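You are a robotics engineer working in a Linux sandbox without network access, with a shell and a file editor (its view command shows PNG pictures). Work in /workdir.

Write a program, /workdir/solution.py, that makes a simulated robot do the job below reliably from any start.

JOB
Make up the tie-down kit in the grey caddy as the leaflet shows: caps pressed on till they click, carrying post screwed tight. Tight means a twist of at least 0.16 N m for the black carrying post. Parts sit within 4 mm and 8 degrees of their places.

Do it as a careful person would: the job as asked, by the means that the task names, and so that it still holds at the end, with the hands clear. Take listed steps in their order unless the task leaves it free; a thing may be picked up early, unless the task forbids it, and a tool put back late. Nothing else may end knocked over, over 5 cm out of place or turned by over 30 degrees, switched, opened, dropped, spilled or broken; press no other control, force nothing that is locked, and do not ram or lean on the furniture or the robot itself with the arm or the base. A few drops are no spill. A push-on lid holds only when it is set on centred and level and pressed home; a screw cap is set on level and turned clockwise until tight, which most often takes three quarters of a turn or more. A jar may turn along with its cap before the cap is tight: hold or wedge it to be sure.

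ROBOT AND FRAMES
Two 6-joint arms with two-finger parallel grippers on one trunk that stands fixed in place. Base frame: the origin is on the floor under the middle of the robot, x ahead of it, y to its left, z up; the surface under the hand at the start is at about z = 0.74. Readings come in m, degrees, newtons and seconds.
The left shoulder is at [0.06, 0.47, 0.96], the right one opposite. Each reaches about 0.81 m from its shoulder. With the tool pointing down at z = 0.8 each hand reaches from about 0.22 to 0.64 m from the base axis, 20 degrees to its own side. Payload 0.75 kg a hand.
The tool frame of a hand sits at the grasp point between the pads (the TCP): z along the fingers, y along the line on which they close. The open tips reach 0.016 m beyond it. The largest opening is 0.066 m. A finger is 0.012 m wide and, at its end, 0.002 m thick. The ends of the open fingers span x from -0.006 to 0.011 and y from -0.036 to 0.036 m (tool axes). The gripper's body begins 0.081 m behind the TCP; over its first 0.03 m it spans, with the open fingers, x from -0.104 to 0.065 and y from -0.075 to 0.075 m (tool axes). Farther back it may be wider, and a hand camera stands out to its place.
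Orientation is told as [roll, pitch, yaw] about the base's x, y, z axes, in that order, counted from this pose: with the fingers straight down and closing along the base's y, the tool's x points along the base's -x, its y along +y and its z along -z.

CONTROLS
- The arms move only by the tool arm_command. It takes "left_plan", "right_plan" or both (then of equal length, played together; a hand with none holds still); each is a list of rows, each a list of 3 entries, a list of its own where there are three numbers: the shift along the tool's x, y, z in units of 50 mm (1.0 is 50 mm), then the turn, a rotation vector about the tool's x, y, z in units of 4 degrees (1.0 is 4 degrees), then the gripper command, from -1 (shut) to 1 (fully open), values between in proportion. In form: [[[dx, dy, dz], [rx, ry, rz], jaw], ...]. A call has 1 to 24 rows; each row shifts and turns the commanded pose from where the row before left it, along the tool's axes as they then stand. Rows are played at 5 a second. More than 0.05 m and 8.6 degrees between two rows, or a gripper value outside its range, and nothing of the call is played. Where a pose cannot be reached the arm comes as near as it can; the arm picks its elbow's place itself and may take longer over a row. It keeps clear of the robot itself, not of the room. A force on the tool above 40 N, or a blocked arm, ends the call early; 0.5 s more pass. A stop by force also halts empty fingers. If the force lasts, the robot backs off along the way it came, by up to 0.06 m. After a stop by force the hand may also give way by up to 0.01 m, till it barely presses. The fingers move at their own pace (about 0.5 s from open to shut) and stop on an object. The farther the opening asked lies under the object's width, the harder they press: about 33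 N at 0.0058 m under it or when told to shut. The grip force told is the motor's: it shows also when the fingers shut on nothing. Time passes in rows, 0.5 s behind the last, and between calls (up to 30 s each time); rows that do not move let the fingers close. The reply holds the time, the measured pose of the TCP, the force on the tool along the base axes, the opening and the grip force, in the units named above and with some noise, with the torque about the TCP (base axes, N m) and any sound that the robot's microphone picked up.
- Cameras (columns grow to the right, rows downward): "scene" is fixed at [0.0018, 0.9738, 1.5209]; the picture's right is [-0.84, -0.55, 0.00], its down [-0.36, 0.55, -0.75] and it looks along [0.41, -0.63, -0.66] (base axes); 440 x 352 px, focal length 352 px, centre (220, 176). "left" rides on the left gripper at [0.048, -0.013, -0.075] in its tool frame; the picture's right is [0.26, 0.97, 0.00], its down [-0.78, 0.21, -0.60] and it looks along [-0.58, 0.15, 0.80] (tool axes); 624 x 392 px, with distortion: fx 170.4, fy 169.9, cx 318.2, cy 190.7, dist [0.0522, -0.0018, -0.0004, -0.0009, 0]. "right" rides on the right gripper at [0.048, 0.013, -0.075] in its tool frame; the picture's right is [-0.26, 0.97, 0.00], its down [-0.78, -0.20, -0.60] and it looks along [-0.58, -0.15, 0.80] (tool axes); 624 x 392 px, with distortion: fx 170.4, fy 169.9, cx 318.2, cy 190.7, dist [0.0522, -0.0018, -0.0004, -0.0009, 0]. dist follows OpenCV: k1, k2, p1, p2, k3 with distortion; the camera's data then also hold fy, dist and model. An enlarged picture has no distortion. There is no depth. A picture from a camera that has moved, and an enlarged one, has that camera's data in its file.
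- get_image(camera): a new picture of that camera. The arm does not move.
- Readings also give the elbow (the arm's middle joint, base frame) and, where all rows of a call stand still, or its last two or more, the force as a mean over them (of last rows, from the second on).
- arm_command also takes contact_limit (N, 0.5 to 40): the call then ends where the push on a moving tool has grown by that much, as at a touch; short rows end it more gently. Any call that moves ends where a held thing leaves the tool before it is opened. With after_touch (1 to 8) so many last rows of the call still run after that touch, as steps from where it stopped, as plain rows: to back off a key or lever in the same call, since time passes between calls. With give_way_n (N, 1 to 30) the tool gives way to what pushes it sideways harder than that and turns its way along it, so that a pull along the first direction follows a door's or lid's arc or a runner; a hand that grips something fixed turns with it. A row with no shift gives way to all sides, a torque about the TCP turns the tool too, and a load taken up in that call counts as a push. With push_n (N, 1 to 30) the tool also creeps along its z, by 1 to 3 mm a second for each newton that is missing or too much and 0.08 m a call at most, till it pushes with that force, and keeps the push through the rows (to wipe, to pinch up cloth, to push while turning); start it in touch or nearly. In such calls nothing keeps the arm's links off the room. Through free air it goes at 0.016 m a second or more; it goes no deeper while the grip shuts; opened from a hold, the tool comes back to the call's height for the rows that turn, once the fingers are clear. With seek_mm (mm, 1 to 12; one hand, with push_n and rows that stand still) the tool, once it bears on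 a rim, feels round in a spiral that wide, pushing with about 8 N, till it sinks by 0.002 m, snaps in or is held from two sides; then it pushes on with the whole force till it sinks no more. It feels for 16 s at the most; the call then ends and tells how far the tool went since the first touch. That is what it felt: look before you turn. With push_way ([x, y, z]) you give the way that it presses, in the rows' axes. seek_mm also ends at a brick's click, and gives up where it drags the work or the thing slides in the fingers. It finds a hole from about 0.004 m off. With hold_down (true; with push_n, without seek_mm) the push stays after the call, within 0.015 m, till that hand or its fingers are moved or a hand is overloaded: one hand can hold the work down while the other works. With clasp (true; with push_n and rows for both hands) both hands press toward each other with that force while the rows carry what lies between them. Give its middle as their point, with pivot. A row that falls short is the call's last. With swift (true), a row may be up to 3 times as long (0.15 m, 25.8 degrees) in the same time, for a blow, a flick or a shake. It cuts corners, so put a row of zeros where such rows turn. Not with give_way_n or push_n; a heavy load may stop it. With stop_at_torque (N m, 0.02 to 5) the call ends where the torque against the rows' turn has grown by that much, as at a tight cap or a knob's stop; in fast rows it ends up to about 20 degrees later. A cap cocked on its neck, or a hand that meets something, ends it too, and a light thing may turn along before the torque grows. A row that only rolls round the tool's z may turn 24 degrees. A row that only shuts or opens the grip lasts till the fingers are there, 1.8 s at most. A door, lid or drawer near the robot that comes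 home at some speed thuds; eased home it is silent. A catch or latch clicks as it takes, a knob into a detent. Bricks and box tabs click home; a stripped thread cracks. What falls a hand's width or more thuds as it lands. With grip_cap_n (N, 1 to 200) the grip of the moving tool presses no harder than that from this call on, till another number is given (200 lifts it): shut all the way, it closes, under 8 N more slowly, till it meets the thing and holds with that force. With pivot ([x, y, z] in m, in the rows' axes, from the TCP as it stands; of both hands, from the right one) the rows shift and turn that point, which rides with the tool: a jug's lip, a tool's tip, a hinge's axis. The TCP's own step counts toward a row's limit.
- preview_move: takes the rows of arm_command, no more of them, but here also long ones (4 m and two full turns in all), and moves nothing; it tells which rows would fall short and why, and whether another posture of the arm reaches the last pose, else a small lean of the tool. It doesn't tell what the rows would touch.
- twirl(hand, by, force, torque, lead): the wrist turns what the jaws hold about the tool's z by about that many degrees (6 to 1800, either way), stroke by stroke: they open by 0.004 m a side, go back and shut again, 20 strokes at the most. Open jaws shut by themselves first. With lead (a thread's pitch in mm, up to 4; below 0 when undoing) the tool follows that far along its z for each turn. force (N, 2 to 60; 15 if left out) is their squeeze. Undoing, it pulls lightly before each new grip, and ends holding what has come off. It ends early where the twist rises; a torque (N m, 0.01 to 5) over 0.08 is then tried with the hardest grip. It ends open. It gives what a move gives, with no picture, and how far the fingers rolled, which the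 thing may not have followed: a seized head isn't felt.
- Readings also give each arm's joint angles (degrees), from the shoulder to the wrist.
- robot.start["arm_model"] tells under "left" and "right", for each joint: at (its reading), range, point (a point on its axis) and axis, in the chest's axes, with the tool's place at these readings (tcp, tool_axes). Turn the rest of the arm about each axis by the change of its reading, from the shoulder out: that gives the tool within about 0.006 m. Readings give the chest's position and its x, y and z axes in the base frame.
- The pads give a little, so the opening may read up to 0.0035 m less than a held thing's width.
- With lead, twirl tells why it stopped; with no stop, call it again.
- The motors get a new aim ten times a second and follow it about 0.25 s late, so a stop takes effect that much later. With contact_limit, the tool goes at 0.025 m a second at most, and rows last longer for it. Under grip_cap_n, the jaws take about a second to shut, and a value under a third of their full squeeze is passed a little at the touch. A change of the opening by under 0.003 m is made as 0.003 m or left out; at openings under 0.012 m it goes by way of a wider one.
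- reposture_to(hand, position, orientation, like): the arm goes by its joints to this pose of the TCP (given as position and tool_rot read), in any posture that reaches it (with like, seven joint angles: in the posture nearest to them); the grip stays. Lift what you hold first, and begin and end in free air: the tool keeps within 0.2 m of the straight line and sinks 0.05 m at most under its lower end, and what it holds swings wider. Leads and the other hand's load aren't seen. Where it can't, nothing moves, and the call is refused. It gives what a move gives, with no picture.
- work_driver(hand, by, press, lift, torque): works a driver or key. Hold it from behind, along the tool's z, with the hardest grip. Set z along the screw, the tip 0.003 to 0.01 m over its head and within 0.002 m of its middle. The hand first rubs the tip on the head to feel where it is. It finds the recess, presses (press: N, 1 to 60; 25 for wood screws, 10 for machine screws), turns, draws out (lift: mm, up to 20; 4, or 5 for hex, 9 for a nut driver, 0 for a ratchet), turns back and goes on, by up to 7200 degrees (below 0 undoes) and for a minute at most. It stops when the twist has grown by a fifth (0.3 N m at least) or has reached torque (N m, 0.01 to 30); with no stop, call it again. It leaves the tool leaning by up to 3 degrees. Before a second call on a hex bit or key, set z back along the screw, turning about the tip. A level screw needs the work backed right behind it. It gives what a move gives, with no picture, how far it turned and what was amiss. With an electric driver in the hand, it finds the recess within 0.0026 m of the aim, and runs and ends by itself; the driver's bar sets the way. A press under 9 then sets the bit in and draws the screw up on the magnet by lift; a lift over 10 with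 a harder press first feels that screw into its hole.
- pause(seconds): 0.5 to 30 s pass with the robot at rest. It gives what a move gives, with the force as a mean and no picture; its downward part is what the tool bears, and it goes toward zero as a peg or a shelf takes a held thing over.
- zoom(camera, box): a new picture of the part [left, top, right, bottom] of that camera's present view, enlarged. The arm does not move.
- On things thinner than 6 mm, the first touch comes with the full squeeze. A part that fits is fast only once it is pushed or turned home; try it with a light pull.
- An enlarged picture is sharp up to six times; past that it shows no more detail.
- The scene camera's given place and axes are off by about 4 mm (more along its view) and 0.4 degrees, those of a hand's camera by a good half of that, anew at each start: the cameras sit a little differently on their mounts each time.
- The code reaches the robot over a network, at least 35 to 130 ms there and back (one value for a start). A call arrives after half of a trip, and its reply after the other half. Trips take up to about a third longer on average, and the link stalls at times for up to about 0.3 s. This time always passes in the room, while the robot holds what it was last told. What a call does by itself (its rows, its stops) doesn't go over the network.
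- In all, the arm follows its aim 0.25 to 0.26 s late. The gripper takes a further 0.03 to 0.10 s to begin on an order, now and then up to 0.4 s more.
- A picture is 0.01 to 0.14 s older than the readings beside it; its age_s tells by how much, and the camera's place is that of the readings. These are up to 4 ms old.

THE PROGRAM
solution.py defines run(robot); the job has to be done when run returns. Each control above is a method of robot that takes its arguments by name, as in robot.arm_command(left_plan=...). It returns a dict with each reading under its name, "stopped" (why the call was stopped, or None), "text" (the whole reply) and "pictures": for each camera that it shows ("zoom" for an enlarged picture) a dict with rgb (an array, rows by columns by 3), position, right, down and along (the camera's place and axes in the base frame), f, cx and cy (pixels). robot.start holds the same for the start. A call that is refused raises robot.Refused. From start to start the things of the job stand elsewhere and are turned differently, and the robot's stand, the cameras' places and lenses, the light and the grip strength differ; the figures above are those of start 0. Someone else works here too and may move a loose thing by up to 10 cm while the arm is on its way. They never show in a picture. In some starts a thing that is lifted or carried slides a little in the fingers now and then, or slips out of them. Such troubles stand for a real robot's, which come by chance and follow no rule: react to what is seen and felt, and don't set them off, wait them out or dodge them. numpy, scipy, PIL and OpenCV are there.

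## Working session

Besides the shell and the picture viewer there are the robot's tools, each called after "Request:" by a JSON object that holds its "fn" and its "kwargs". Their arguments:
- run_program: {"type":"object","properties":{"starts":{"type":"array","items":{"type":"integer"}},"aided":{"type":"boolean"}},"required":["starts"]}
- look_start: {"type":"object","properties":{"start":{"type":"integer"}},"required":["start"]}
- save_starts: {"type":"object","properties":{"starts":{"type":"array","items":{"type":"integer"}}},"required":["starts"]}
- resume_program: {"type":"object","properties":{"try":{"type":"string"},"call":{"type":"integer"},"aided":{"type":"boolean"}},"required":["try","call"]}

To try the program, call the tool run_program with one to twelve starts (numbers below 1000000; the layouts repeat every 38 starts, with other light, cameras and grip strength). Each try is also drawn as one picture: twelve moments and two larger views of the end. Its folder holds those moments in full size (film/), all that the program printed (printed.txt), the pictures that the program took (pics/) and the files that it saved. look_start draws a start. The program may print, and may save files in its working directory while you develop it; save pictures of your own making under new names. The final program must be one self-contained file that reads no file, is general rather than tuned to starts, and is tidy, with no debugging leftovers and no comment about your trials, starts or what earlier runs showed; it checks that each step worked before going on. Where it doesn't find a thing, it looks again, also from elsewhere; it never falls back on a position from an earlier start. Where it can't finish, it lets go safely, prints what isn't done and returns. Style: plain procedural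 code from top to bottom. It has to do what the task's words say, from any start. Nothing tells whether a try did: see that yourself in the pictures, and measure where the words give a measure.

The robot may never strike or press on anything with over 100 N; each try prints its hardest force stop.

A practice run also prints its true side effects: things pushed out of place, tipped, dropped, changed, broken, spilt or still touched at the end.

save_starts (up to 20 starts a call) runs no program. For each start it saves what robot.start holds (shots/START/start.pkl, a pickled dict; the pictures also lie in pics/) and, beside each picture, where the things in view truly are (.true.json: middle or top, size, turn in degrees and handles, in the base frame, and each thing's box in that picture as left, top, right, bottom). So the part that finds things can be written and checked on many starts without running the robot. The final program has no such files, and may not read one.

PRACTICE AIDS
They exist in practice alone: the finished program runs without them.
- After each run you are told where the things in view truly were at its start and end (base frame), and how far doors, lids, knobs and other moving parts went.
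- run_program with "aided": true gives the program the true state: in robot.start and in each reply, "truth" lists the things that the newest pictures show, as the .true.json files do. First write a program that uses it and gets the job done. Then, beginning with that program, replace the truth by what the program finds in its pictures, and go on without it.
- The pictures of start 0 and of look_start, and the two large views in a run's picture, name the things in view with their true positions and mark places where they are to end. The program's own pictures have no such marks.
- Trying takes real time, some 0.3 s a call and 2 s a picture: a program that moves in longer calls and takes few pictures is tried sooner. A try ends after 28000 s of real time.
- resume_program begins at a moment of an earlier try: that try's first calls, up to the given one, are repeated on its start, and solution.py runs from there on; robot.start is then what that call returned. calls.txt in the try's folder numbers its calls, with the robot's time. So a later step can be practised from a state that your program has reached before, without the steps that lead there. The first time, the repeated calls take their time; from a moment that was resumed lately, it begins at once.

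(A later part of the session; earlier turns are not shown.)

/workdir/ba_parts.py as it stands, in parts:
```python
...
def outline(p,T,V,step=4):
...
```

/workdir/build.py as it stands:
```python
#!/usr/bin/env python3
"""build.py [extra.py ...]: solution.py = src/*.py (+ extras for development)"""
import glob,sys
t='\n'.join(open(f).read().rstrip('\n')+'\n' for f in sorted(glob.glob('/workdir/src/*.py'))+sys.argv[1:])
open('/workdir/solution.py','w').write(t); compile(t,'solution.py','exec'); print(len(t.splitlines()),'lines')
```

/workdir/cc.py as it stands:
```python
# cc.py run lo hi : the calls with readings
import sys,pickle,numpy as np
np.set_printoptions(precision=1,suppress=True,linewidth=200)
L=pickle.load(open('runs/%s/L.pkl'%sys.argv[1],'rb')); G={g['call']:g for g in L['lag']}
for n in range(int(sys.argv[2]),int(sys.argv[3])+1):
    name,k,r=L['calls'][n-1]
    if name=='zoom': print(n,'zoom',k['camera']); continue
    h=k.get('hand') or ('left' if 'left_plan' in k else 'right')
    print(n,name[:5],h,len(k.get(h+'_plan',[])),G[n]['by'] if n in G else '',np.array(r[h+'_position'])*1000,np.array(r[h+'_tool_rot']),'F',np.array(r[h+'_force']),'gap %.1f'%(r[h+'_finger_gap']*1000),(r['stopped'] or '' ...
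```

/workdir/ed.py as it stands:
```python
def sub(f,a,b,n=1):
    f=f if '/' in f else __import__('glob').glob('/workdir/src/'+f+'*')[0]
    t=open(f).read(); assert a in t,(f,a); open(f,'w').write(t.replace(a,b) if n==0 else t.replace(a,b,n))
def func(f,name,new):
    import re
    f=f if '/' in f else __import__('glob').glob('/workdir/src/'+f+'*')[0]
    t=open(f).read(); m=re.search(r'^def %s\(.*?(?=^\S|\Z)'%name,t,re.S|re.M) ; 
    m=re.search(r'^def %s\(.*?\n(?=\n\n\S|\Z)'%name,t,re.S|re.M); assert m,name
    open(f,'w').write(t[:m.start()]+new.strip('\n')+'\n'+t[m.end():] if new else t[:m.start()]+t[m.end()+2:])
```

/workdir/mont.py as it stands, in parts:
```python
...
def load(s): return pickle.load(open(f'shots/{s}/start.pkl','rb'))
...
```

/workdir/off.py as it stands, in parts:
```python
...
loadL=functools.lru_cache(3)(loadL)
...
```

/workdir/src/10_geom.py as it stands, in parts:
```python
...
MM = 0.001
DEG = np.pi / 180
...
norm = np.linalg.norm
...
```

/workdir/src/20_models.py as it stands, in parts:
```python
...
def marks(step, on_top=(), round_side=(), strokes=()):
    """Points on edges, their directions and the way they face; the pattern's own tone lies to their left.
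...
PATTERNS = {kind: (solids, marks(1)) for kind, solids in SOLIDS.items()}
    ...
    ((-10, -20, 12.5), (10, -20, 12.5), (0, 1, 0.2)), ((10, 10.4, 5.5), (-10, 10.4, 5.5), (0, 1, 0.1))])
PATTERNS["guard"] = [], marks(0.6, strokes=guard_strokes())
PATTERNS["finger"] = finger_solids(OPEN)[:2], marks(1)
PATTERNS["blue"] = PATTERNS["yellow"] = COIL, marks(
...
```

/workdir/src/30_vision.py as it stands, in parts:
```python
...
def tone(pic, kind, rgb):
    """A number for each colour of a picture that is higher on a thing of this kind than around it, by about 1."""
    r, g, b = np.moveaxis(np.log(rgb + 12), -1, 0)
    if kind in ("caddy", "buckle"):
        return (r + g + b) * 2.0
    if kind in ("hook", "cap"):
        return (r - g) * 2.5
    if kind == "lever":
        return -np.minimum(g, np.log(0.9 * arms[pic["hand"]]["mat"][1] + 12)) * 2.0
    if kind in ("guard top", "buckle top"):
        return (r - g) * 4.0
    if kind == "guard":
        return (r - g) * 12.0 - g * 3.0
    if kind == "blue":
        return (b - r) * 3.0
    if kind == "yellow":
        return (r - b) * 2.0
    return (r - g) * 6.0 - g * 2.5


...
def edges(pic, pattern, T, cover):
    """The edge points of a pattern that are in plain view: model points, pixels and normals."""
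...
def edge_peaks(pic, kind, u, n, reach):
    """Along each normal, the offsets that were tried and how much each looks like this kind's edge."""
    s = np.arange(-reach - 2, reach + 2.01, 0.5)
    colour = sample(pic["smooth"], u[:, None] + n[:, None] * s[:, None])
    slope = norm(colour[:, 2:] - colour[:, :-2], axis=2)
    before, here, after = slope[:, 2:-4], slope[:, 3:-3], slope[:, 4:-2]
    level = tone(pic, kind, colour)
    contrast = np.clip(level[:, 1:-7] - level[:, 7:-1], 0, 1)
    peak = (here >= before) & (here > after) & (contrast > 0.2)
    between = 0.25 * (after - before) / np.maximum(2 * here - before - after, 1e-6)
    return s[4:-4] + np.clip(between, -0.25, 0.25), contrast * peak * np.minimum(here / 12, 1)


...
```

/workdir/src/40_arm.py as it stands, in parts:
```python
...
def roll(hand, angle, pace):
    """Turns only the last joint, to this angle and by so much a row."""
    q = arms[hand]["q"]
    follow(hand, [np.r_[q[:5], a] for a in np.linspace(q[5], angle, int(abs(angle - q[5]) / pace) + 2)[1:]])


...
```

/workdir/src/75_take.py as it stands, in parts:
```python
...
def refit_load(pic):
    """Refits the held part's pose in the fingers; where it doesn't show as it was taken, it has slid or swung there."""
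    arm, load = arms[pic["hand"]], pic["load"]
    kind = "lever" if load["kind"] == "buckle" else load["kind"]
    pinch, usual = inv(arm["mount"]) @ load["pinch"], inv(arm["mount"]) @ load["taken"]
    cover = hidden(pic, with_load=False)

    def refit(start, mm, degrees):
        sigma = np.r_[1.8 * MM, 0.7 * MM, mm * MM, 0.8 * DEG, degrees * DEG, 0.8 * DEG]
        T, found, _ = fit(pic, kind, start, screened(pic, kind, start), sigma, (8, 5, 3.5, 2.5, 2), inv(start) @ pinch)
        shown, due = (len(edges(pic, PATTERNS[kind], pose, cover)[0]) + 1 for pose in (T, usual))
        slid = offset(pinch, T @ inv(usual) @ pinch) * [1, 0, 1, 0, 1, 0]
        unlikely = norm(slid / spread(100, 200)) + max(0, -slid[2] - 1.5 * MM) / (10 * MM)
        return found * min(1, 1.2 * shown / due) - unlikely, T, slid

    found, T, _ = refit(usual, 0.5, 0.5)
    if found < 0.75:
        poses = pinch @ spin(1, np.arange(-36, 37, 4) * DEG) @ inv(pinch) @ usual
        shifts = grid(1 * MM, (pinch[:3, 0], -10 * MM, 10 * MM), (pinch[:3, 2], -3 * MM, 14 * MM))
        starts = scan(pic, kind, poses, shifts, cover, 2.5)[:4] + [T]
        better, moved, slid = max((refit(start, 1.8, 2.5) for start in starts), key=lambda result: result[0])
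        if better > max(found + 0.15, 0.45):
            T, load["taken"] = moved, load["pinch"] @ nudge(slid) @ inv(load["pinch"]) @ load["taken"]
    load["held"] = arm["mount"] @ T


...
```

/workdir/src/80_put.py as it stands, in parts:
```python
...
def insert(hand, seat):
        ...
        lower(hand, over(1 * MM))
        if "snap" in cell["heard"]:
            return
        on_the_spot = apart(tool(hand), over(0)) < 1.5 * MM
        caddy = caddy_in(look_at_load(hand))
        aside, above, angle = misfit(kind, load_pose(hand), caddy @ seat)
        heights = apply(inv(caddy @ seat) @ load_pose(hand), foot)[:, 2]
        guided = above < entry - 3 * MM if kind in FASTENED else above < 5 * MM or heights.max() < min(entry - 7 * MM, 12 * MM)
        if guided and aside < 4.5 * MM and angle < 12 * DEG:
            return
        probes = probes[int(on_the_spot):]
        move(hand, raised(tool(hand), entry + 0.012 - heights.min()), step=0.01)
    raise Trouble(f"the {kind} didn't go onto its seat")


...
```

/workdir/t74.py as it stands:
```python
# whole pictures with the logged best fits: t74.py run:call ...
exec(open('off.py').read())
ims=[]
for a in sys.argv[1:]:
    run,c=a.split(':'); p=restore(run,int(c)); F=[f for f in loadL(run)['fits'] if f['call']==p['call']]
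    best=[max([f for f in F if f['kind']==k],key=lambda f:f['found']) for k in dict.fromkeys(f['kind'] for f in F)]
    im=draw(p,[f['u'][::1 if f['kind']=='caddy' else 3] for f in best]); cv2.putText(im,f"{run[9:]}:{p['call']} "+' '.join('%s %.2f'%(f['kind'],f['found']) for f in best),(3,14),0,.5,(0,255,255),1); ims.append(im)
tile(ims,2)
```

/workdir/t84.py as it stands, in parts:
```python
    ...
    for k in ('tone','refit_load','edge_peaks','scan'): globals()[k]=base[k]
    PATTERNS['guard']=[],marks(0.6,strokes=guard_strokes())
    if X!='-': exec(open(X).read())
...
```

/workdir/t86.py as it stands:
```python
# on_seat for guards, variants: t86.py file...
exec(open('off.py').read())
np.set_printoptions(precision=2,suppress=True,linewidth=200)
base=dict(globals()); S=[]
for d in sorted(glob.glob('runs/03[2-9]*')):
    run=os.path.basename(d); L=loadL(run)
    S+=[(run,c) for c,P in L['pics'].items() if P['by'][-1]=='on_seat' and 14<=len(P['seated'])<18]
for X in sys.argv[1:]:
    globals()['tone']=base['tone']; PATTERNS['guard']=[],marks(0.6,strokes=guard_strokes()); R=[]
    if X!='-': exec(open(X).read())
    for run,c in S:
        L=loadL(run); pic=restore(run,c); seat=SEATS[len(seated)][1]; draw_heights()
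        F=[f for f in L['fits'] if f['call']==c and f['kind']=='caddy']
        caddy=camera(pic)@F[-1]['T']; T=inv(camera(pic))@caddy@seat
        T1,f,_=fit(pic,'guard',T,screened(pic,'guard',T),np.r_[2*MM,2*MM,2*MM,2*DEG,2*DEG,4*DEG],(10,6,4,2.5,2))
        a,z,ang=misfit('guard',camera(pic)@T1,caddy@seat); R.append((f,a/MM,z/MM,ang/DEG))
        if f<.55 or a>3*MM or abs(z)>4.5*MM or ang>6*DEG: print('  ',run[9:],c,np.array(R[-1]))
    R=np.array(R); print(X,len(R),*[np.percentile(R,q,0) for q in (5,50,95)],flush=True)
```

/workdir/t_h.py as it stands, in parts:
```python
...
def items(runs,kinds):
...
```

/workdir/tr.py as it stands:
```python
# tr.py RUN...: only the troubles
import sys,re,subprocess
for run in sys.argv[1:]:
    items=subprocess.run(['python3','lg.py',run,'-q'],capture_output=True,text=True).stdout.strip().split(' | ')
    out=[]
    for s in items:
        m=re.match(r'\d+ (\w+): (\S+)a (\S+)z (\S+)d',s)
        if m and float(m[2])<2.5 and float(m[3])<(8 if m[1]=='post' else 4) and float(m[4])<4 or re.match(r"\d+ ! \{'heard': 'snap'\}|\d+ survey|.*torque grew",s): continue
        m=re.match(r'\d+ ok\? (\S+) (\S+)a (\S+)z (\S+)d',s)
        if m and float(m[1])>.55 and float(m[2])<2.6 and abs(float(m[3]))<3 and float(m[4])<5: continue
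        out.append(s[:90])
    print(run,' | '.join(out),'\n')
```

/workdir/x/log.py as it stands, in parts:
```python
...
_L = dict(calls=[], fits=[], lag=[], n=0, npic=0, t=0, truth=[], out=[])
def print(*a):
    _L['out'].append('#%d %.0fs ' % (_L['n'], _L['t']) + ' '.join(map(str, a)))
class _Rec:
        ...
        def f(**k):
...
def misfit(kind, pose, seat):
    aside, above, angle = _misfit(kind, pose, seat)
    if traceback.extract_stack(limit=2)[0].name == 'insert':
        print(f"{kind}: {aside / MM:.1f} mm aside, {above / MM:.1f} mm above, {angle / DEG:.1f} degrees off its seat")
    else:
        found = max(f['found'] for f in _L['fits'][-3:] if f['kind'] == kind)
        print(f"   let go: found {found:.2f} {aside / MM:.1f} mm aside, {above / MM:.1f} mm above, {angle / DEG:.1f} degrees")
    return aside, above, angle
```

```bash
cd /workdir; mk(){ f=var/h_$1_$2_$3_$4_$5.py; sed "s/FREE/$1/;s/AA/$2/;s/BB/$3/g;s/MX/$4/;s/PR/$5/" var/h.tmpl > $f; echo $f; }
for p in "1 30 0.1" "1 30 0.06" "1 30 0.14"; do f=$(mk $p 1 200); sed -i '/^_s=_s.replace("found \* min/d' $f; done
sed -i "s/globals()\['tone'\]=base\['tone'\];/globals().update({k:base[k] for k in ('tone','edge_peaks')});/" t86.py
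(ulimit -v 3000000; timeout 570 python3 t84.py var/h_1_30_0.1_1_200.py var/h_1_30_0.06_1_200.py var/h_1_30_0.14_1_200.py $(mk 1 30 0.1 1.6 200) | cut -c1-330) & (ulimit -v 3000000; timeout 570 python3 t86.py var/h_1_30_0.1_1_200.py var/h_1_30_0.06_1_200.py | cut -c1-330); wait
```

```text
   105 30 [ 0.45  4.02 -2.06  0.93]
   105 34 [0.47 2.56 0.81 1.1 ]
   105 60 [ 0.51  3.46 -1.74  1.72]
   195 705 [ 0.98  0.83 -5.76  0.72]
var/h_1_30_0.1_1_200.py 40 [ 0.5   0.23 -3.6   0.44] [ 0.93  0.7  -2.29  0.91] [ 0.98  2.61 -1.02  1.72]
   105 30 [ 0.44  4.04 -2.08  0.92]
   105 34 [ 0.27  0.93 -0.37  7.24]
   105 60 [ 0.51  3.46 -1.74  1.72]
   195 705 [ 0.98  0.83 -5.77  0.73]
var/h_1_30_0.06_1_200.py 40 [ 0.5   0.27 -3.61  0.49] [ 0.92  0.7  -2.3   0.92] [ 0.98  2.   -1.26  1.88]
var/h_1_30_0.1_1_200.py 142 lean err median 0.7 p90 1.9 z sd 1.5 4 199:834 1/5 | 199:839 0/4 | 203:681 0/5 | 205:935 11/15
var/h_1_30_0.06_1_200.py 142 lean err median 0.7 p90 1.8 z sd 1.5 3 199:834 1/5 | 199:839 0/4 | 203:681 0/5
var/h_1_30_0.14_1_200.py 142 lean err median 0.5 p90 1.7 z sd 1.4 2 199:839 0/4 | 203:681 0/5
var/h_1_30_0.1_1.6_200.py 142 lean err median 0.7 p90 1.9 z sd 1.5 4 199:834 1/5 | 199:839 0/4 | 203:681 0/5 | 205:935 11/15
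```

```bash
cd /workdir; sed -i 's/if f<.55 or/if f<.8 or/' t86.py; (ulimit -v 3000000; timeout 570 python3 t86.py - var/h_1_30_0.14_1_200.py var/h_1_30_0.1_1_200.py| cut -c1-330); sed -n 1,30p runs/033_start105/out.txt | cut -c1-160
```

```text
   105 30 [ 0.02  1.01 -0.44  1.4 ]
   105 34 [0.67 3.86 1.9  1.6 ]
   105 60 [ 0.06  1.75 -0.87  1.09]
   195 705 [ 0.98  0.59 -5.07  1.3 ]
   195 727 [ 0.76  0.8  -3.3   2.  ]
   196 783 [ 0.69  0.19 -2.01  2.09]
   196 858 [0.73 0.79 2.08 1.34]
   196 880 [ 0.74  0.27 -2.56  1.78]
   196 936 [ 0.78  0.77 -2.62  1.01]
   197 738 [ 0.78  1.01 -2.69  1.39]
   201 681 [ 0.79  0.19 -1.6   1.05]
   201 703 [ 0.58  1.09 -1.99  1.44]
- 40 [ 0.56  0.19 -3.72  0.29] [ 0.92  0.73 -2.28  1.02] [0.98 1.87 0.65 2.13]
   105 30 [ 0.44  4.04 -2.09  0.91]
   105 34 [0.47 2.56 0.81 1.1 ]
   105 60 [ 0.5   3.47 -1.72  1.73]
   192 765 [ 0.79  1.3  -2.92  0.97]
   195 705 [ 0.91  0.96 -5.66  1.02]
   195 727 [ 0.78  0.95 -3.3   0.81]
   196 858 [ 0.74  0.98 -2.09  0.96]
   197 738 [ 0.79  0.55 -2.72  0.69]
   199 912 [ 0.73  0.64 -1.85  0.72]
   201 681 [ 0.69  0.68 -1.35  1.57]
   201 703 [ 0.75  1.35 -1.26  2.59]
var/h_1_30_0.14_1_200.py 40 [ 0.5   0.15 -3.33  0.44] [ 0.89  0.77 -2.18  0.93] [ 0.99  2.94 -1.16  2.31]
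   105 30 [ 0.45  4.02 -2.06  0.93]
   105 34 [0.47 2.56 0.81 1.1 ]
   105 60 [ 0.51  3.46 -1.74  1.72]
   195 705 [ 0.98  0.83 -5.76  0.72]
   196 858 [ 0.74  0.98 -2.09  0.96]
   201 681 [ 0.7   0.62 -1.48  1.21]
   201 703 [ 0.74  1.24 -1.11  1.3 ]
var/h_1_30_0.1_1_200.py 40 [ 0.5   0.23 -3.6   0.44] [ 0.93  0.7  -2.29  0.91] [ 0.98  2.61 -1.02  1.72]
#2 1088s    ! get_image {'taken': ''} 
#3 1088s    ! get_image {'taken': ''} 
#9 1099s the guard has left the fingers
#30 1124s    let go: found 0.05 1.3 mm aside, -0.2 mm above, 1.0 degrees
#34 1132s    let go: found 0.25 2.0 mm aside, -0.2 mm above, 7.5 degrees
#39 1139s the grip missed the guard
#60 1167s    let go: found 0.05 1.2 mm aside, -0.4 mm above, 0.7 degrees
#60 1167s   stray? guard 0.31 [503.7 131.2 819.6] lean 45 in []
#60 1167s   stray? guard 0.24 [768.3  64.9 800.7] lean 90 out []
#60 1167s   stray? guard 0.16 [820.7  71.3 795.8] lean 90 out []
#60 1167s   plan guard [795.8 587.6 762.5]  cost 9.4 left w7 tilt 56 stop [472.  524.8]
#65 1199s   plan guard [796.6 592.4 762.5]  cost 10.3 left w7 tilt 56 stop [472.  524.8]
#81 1229s   plan guard [472.  524.  762.5]  cost 0.2 left w4 tilt 1 stop None
#85 1233s   plan guard [469.8 525.9 762.5]  cost 0.2 left w4 tilt 1 stop None
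#99 1254s guard: 0.6 mm aside, 1.5 mm above, 0.6 degrees off its seat
#103 1259s    let go: found 0.82 0.9 mm aside, -3.3 mm above, 2.4 degrees
#103 1259s   plan post [351.4  98.7 758.3]  cost 6.4 left w40 tilt 30 stop [332. 376.]
#107 1266s   plan post [349.2  98.7 758. ]  cost 6.4 left w40 tilt 30 stop [332. 376.]
#123 1290s   plan post [332. 376. 791.]  cost 0.0 left w40 tilt 1 stop None
#127 1297s   plan post [329.  376.4 791. ]  cost 0.0 left w40 tilt 1 stop None
#143 1317s post: 0.4 mm aside, 5.0 mm above, 0.4 degrees off its seat
#192 1480s    ! arm_command {'stopped in row 17 (left hand)': 'the torque grew by the amount asked; the commanded pose is now the measured one'} 
#212 1497s max() iterable argument is empty
#234 1525s    let go: found 0.86 1.5 mm aside, 0.9 mm above, 0.7 degrees
#238 1530s    let go: found 0.75 0.5 mm aside, 1.2 mm above, 0.5 degrees
#243 1536s    ! arm_command {'stopped in row 3 (left hand)': 'the torque grew by the amount asked; the commanded pose is now the measured one'} 
#251 1544s    let go: found 0.76 0.5 mm aside, 0.8 mm above, 0.5 degrees
#253 1549s done 19
```

```bash
cd /workdir; cat > /tmp/q.py <<'EOF'
exec(open('off.py').read())
L=loadL('033_start105')
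print([(f['call'],f['kind'],round(f['found'],2)) for f in L['fits'] if 205<=f['call']<=213])
print([(c,P['by']) for c,P in L['pics'].items() if 200<c<215])
EOF
python3 /tmp/q.py; grep -l "iterable" runs/*/out.txt
```

```text
[(211, 'caddy', 0.8), (212, 'caddy', 0.86), (211, 'post', 0.94), (211, 'post', 0.94), (211, 'post', 0.94)]
[(211, ['fit_in', 'finish', 'on_seat']), (212, ['finish', 'on_seat', 'caddy_in'])]
runs/031_start164/out.txt
runs/033_start105/out.txt
```

```bash
cd /workdir; cat > /tmp/e3.py <<'EOF'
from ed import *
func('20','guard_strokes','''
def guard_strokes(held):
    """A held guard shows all its edges. Else a side looks dark only from well in front, and then its foot is the outline."""
    foot, up = np.array([(21, 21, 0), (-21, 21, 0), (-21, 17, 0), (17, 17, 0), (17, -21, 0), (21, -21, 0)]), [0, 0, 44.6]
    strokes = []
    for a, b in zip(foot, np.roll(foot, -1, 0)):
        outward = np.cross(b - a, [0, 0, 1]) / norm(b - a)
        top, side = ([0, 0, 1], outward + [0, 0, 0.12]) if held else ([0, 0, 0.45] - outward, outward - [0, 0, 0.06])
        strokes += [(a + up, b + up, top), (a, b, side)]
        if held and norm(b - a) > 10:
            strokes += [(end + up, end, side) for end in [a] if end.min() < 0] + [(end, end + up, side) for end in [b] if end.min() < 0]
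    return strokes
''')
sub('20','''            strokes += [(end + up, end, side) for end in [a] if end.min() < 0] + [(end, end + up, side) for end in [b] if end.min() < 0]
''','''            strokes.append((a + up, a, side) if a.min() < 0 else (b, b + up, side))
''')
sub('20','''PATTERNS["guard"] = [], marks(0.6, strokes=guard_strokes())
''','''PATTERNS["guard"] = [], marks(0.6, strokes=guard_strokes(held=False))
PATTERNS["held guard"] = [], marks(0.6, strokes=guard_strokes(held=True))
''')
sub('30','''    if kind == "blue":
''','''    if kind == "held guard":
        return -g * 4.0
    if kind == "blue":
''')
sub('30','''    contrast = np.clip(level[:, 1:-7] - level[:, 7:-1], 0, 1)
''','''    drop = level[:, 1:-7] - level[:, 7:-1]
    contrast = np.clip(np.abs(drop) if kind == "held guard" else drop, 0, 1)
''')
sub('75','''    kind = "lever" if load["kind"] == "buckle" else load["kind"]
''','''    kind = {"buckle": "lever", "guard": "held guard"}.get(load["kind"], load["kind"])
''')
sub('x/log.py',"found = max(f['found'] for f in _L['fits'][-3:] if f['kind'] == kind)","found = max(f['found'] for f in _L['fits'][-3 if kind == 'post' else -1:])")
EOF
PYTHONPATH=. python3 /tmp/e3.py; sed -i "/PATTERNS\['guard'\]=/d" t84.py; (ulimit -v 3000000; timeout 570 python3 t84.py - | cut -c1-330); python3 tr.py 034_start196 | cut -c1-400; grep -n "held moved\|buckle" runs/034_start196/out.txt | sed -n 1,40p | cut -c1-170
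```

```text
- 142 lean err median 0.6 p90 1.9 z sd 1.2 3 199:839 0/4 | 203:681 0/5 | 205:935 11/15
034_start196 273 buckle: 5.9a 11z 1.1d | 284 buckle: 5.8a 11z 1.0d | 291 buckle: 5.4a 2.1z 1.2d | 301 buckle: 6.7a 11z 0.3d | 309 buckle: 6.0a 2.7z 0.9d | 319 buckle: 5.4a 11z 0.8d | 320 buckle didn't go onto its seat | 437 hook doesn't sit on its seat | 706 grip missed the cap | 721 stray? cap 0.83 [583 309 747] lean 1 out [] | 805 guard: 1.7a 12z 0.4d | 818 guard: 9.3a 15z 2.0d | 831 guard: 11a 

1:#133 168s survey [349.2  86.9  95.4] blue(500,323|0.73) blue(502,557|0.72) buckle(219,-397|0.86) buckle(333,-219|0.82) buckle(362,-141|0.82) buckle(526,-59|0.77) cap(40
4:#133 168s   plan buckle [ 361.9 -140.6  747. ]  cost 0.7 right w34 tilt 10 stop None
5:#137 202s   plan buckle [ 363.7 -139.3  747. ]  cost 0.7 right w34 tilt 10 stop None
6:#151 222s buckle: 2.4 mm aside, 0.6 mm above, 1.6 degrees off its seat
8:#155 226s   plan buckle [525.8 -59.  747. ]  cost 2.3 right w34 tilt 20 stop None
9:#159 233s   plan buckle [526.3 -59.7 747. ]  cost 2.3 right w34 tilt 20 stop None
10:#175 253s buckle: 2.0 mm aside, 3.6 mm above, 2.4 degrees off its seat
12:#179 257s   plan buckle [ 332.6 -218.6  747. ]  cost 5.1 right w34 tilt 1 stop [ 340. -156.]
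13:#183 268s   plan buckle [ 332.  -215.1  747. ]  cost 5.1 right w34 tilt 1 stop [ 340. -156.]
14:#198 292s   plan buckle [ 340. -156.  747.]  cost 2.4 left w34 tilt 28 stop None
15:#206 309s   plan buckle [ 339.1 -157.3  747. ]  cost 2.4 left w34 tilt 28 stop None
16:#221 328s buckle: 1.9 mm aside, 1.1 mm above, 3.0 degrees off its seat
18:#225 333s   plan buckle [ 218.9 -397.1  747. ]  cost 7.7 right w46 tilt 10 stop [ 340. -156.]
19:#231 346s   plan buckle [ 221.5 -398.8  747. ]  cost 7.9 right w46 tilt 10 stop [ 340. -156.]
20:#246 373s   plan buckle [ 340. -156.  747.]  cost 2.9 left w34 tilt 28 stop None
21:#254 391s   plan buckle [ 341.1 -154.4  747. ]  cost 2.8 left w34 tilt 28 stop None
22:#273 417s buckle: 5.9 mm aside, 11.6 mm above, 1.1 degrees off its seat
23:#284 426s buckle: 5.8 mm aside, 11.7 mm above, 1.0 degrees off its seat
24:#291 432s    held moved [ 1.8 -1.  -2.2 -0.7  0.3  0.2] [0.95]
25:#291 432s buckle: 5.4 mm aside, 2.1 mm above, 1.2 degrees off its seat
26:#294 435s    held moved [-1.8  1.   2.2  0.7 -0.3 -0.2] [0.9]
27:#301 441s buckle: 6.7 mm aside, 11.7 mm above, 0.3 degrees off its seat
28:#309 448s    held moved [ 2.1 -1.  -2.4 -0.6  0.1  0.3] [0.92]
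29:#309 448s buckle: 6.0 mm aside, 2.7 mm above, 0.9 degrees off its seat
30:#312 451s    held moved [-2.2  0.9  2.5  0.6 -0.1 -0.2] [0.88]
31:#319 458s buckle: 5.4 mm aside, 11.8 mm above, 0.8 degrees off its seat
32:#320 459s the buckle didn't go onto its seat
33:#342 493s   plan buckle [548. 224. 747.]  cost 0.1 left w34 tilt 1 stop None
34:#346 498s   plan buckle [548.2 223.7 747. ]  cost 0.1 left w34 tilt 1 stop None
35:#360 517s buckle: 1.2 mm aside, 0.7 mm above, 1.3 degrees off its seat
112:#896 1264s    held moved [-0.5  0.7 -0.2  0.1 -0.   0.3] [0.04, 0.09, 0.16, 0.12, 0.15, 0.06]
115:#922 1301s    held moved [ 0.3 -0.   0.9  1.   9.1 -0.3] [0.6, 0.93, 0.93, 0.67, 0.6, 0.61]
117:#928 1306s    held moved [ 1.5  0.3  1.  -0.9  5.4 -0.3] [0.68, 0.58, 0.85, 0.53, 0.85, 0.68]
```

```bash
cd /workdir; rm -f v/a.png; (ulimit -v 3000000; timeout 300 python3 t74.py 034_start196:254 034_start196:264 034_start196:273 034_start196:291); python3 cc.py 034_start196 254 292 | cut -c1-150 | head -42
```

```text
254 zoom left
255 arm_c left 3 grip [ 342.3 -133.7  782.6] [  0.9 -25.4 -73.2] F [-5.  10.2  1.6] gap 47.0  [-0.1 -0.2  0.3  0.3 -0.2 -0.3]
256 arm_c left 3 align [ 344.  -134.5  774.3] [  0.8 -25.7 -73.3] F [-2.9  5.9  2.2] gap 47.0  [ 0.1 -0.1 -0.  -0.1 -0.2  0.1]
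257 arm_c left 6 lower [ 343.3 -134.   758. ] [  0.8 -25.6 -73.3] F [-3.3  7.6  2.2] gap 47.0  [ 0.  -0.1  0.3 -0.1 -0.4  0.1]
258 arm_c left 3 grip [ 342.9 -134.6  758.3] [  0.8 -25.7 -73.4] F [-2.   4.6  3.2] gap 33.0  [-0.   0.  -0.  -0.1 -0.1  0.1]
259 arm_c left 4 take [ 342.5 -133.4  773.1] [  0.9 -25.4 -73.4] F [ 5.5 -9.4 -4.5] gap 33.0  [-0.  -0.1  0.4  0.1 -0.4  0. ]
260 arm_c left 24  [441.3 139.9 799.2] [  3.2 -27.1  -6.3] F [ 4.  -4.7 -2.8] gap 33.0  
261 arm_c left 7 insert [396.8 176.5 797.4] [  3.5 -27.8   2.5] F [ 0.6 -0.8  1.8] gap 33.0  [ 0.   0.1 -0.1 -0.2 -0.1 -0.1]
262 repos left 0  [396.7 176.6 797.1] [  3.6 -27.8   2.4] F [ 0.3 -0.5  1.6] gap 33.0  
263 arm_c left 1 look_at_load [396.5 176.7 796.9] [  3.6 -27.8   2.4] F [ 0.6 -0.6  2.1] gap 33.0  [-0.   0.   0.1  0.1 -0.  -0.1]
264 zoom left
265 arm_c left 3 align [396.1 175.3 788.8] [  4.6 -27.3   1.6] F [-2.6  4.8  1. ] gap 33.0  [-0.  -0.1  0.3  0.1 -0.3 -0.3]
266 arm_c left 2 align [395.9 174.6 787.7] [  4.7 -27.1   1.6] F [-2.2  3.4  0.9] gap 33.0  [-0.1  0.   0.1 -0.4 -0.   0.2]
267 arm_c left 2 align [396.9 173.6 786.6] [  4.7 -27.4   1.6] F [-2.5  3.3  0.3] gap 33.0  [-0.1  0.2 -0.2  0.   0.  -0.3]
268 arm_c left 5  [399.2 171.9 782.3] [  4.4 -28.    1. ] F [-1.1  0.5  3.6] gap 33.0 stopped in row 5 (left hand): the force  
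269 repos left 0 lower [399.2 171.9 782.4] [  4.5 -28.    0.9] F [-0.3  0.3  6.5] gap 33.0  [-0.1 -1.1 -0.1 -0.3  0.4  1.1]
270 arm_c left 4 lower [400.6 171.1 782.2] [  4.  -28.3   1.3] F [-3.6  1.2 14.7] gap 33.0  [-0.  -1.  -0.2  0.3 -0.   0.3]
271 arm_c left 1 look_at_load [400.7 171.1 782.2] [  4.  -28.3   1.3] F [-1.8  1.9 15.4] gap 33.0  [ 0.  0. -0. -0.  0.  0.]
272 zoom left
273 zoom left
274 arm_c left 3 insert [398.4 174.3 793.6] [  4.8 -27.6   1.3] F [ 1.4 -1.4 -4.1] gap 33.0  [ 0.   0.4  0.1 -0.6  0.5  0.3]
275 arm_c left 1 look_at_load [398.4 174.2 793.9] [  4.8 -27.6   1.4] F [ 0.7 -1.6 -4.1] gap 33.0  [-0.  -0.  -0.1 -0.1  0.1 -0. ]
276 zoom left
277 arm_c left 2 align [397.7 173.8 790. ] [  4.1 -27.9   2.1] F [ 0.6 -0.1  1.6] gap 33.0  [ 0.1  0.1 -0.3 -0.3  0.1 -0. ]
278 arm_c left 2 align [396.3 173.7 788.4] [  4.2 -27.8   1.9] F [0.  1.  1.3] gap 33.0  [-0.   0.1 -0.1 -0.3 -0.  -0.1]
279 arm_c left 5  [398.6 171.8 782.3] [  4.  -28.6   1.1] F [0.5 1.6 3.8] gap 33.0 stopped in row 5 (left hand): the force  
280 repos left 0 lower [398.6 171.9 782.4] [  4.  -28.6   1.1] F [0.6 0.  5.9] gap 33.0  [-0.1 -1.1  0.  -0.2  0.2  0.9]
281 arm_c left 4 lower [400.3 171.1 782.1] [  3.6 -28.8   1.3] F [-2.9  1.8 14.1] gap 33.0  [ 0.1 -1.  -0.1  0.2 -0.1  0.5]
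282 arm_c left 1 look_at_load [400.4 171.1 782.1] [  3.6 -28.8   1.2] F [-2.3  0.7 15.4] gap 33.0  [ 0.  -0.   0.   0.  -0.1  0.1]
283 zoom left
284 zoom left
285 arm_c left 3 insert [399.5 171.4 795.6] [  3.6 -28.6   1.1] F [ 2.7 -3.  -4.2] gap 33.0  [ 0.1  0.1  0.  -0.  -0.3  0.1]
286 arm_c left 1 look_at_load [399.5 171.5 795.7] [  3.6 -28.6   1.2] F [ 2.6 -2.9 -3.9] gap 33.0  [-0.  -0.  -0.  -0.   0.1 -0.1]
287 zoom left
288 arm_c left 3 align [396.3 175.4 788.5] [  4.3 -27.9   1.8] F [ 0.1 -1.   1.4] gap 33.0  [-0.   0.1 -0.1 -0.2  0.3 -0.2]
289 arm_c left 5 lower [397.2 176.7 772.9] [  4.4 -27.9   1.6] F [-1.3  1.9  3.6] gap 33.0  [ 0.2  0.   0.1 -0.4  0.1  0.4]
290 arm_c left 1 look_at_load [397.3 176.6 772.8] [  4.4 -27.9   1.8] F [-1.4  2.6  5.1] gap 33.0  [-0.   0.1 -0.1 -0.1  0.1 -0.1]
291 zoom left
292 arm_c left 5 insert [396.5 176.7 796.4] [  4.2 -27.7   1.9] F [ 3.2 -3.4 -4.9] gap 33.0  [ 0.1  0.1  0.   0.  -0.3 -0.2]
```

View /workdir/v/a.png

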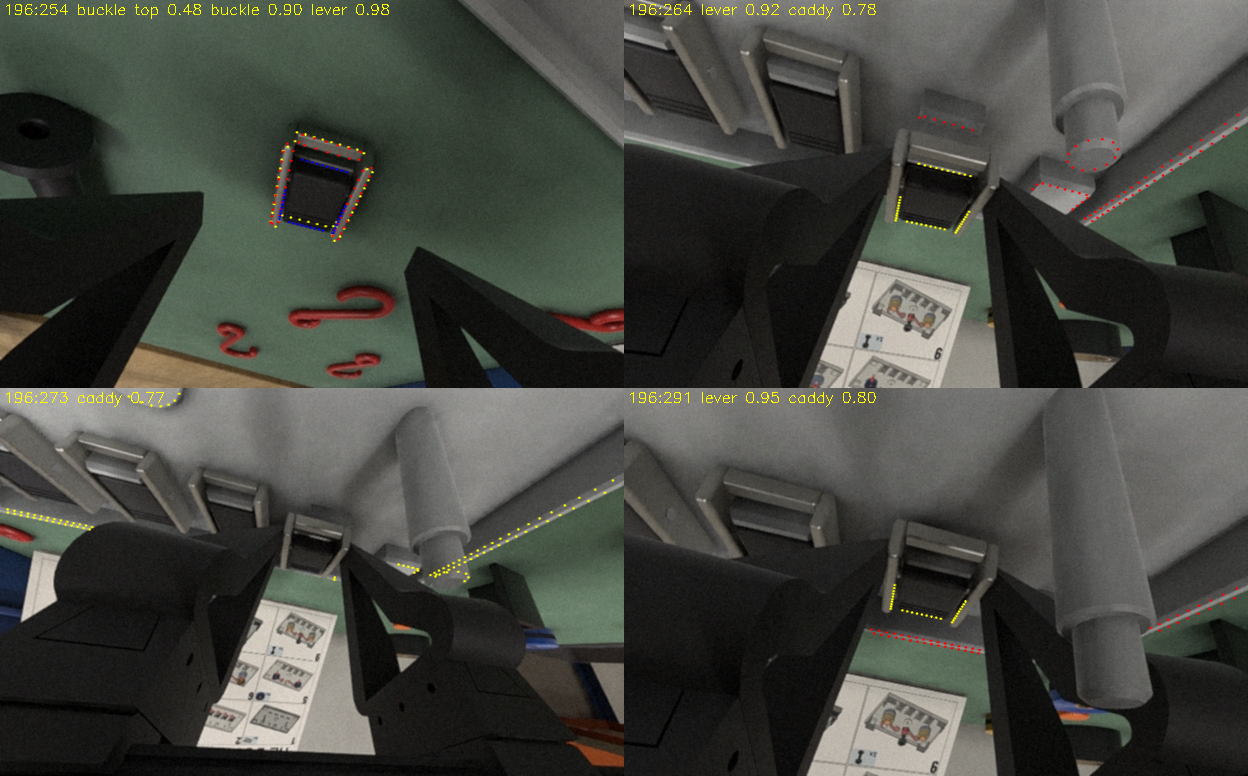

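```bash
cd /workdir; cat > /tmp/e4.py <<'EOF'
from ed import *
sub('80','if guided and aside < 4.5 * MM and angle < 12 * DEG:','if guided and aside < (6.5 if above < 5 * MM else 4.5) * MM and angle < 12 * DEG:')
EOF
PYTHONPATH=. python3 /tmp/e4.py; python3 build.py x/log.py; df -h /workdir | tail -1; du -sh runs; free -m | head -2
```

```text
2259 lines
/dev/vda        252G  3.4G   78G   5% /
1.6G	runs
               total        used        free      shared  buff/cache   available
Mem:            3984         367        3388          13         463        3617
```

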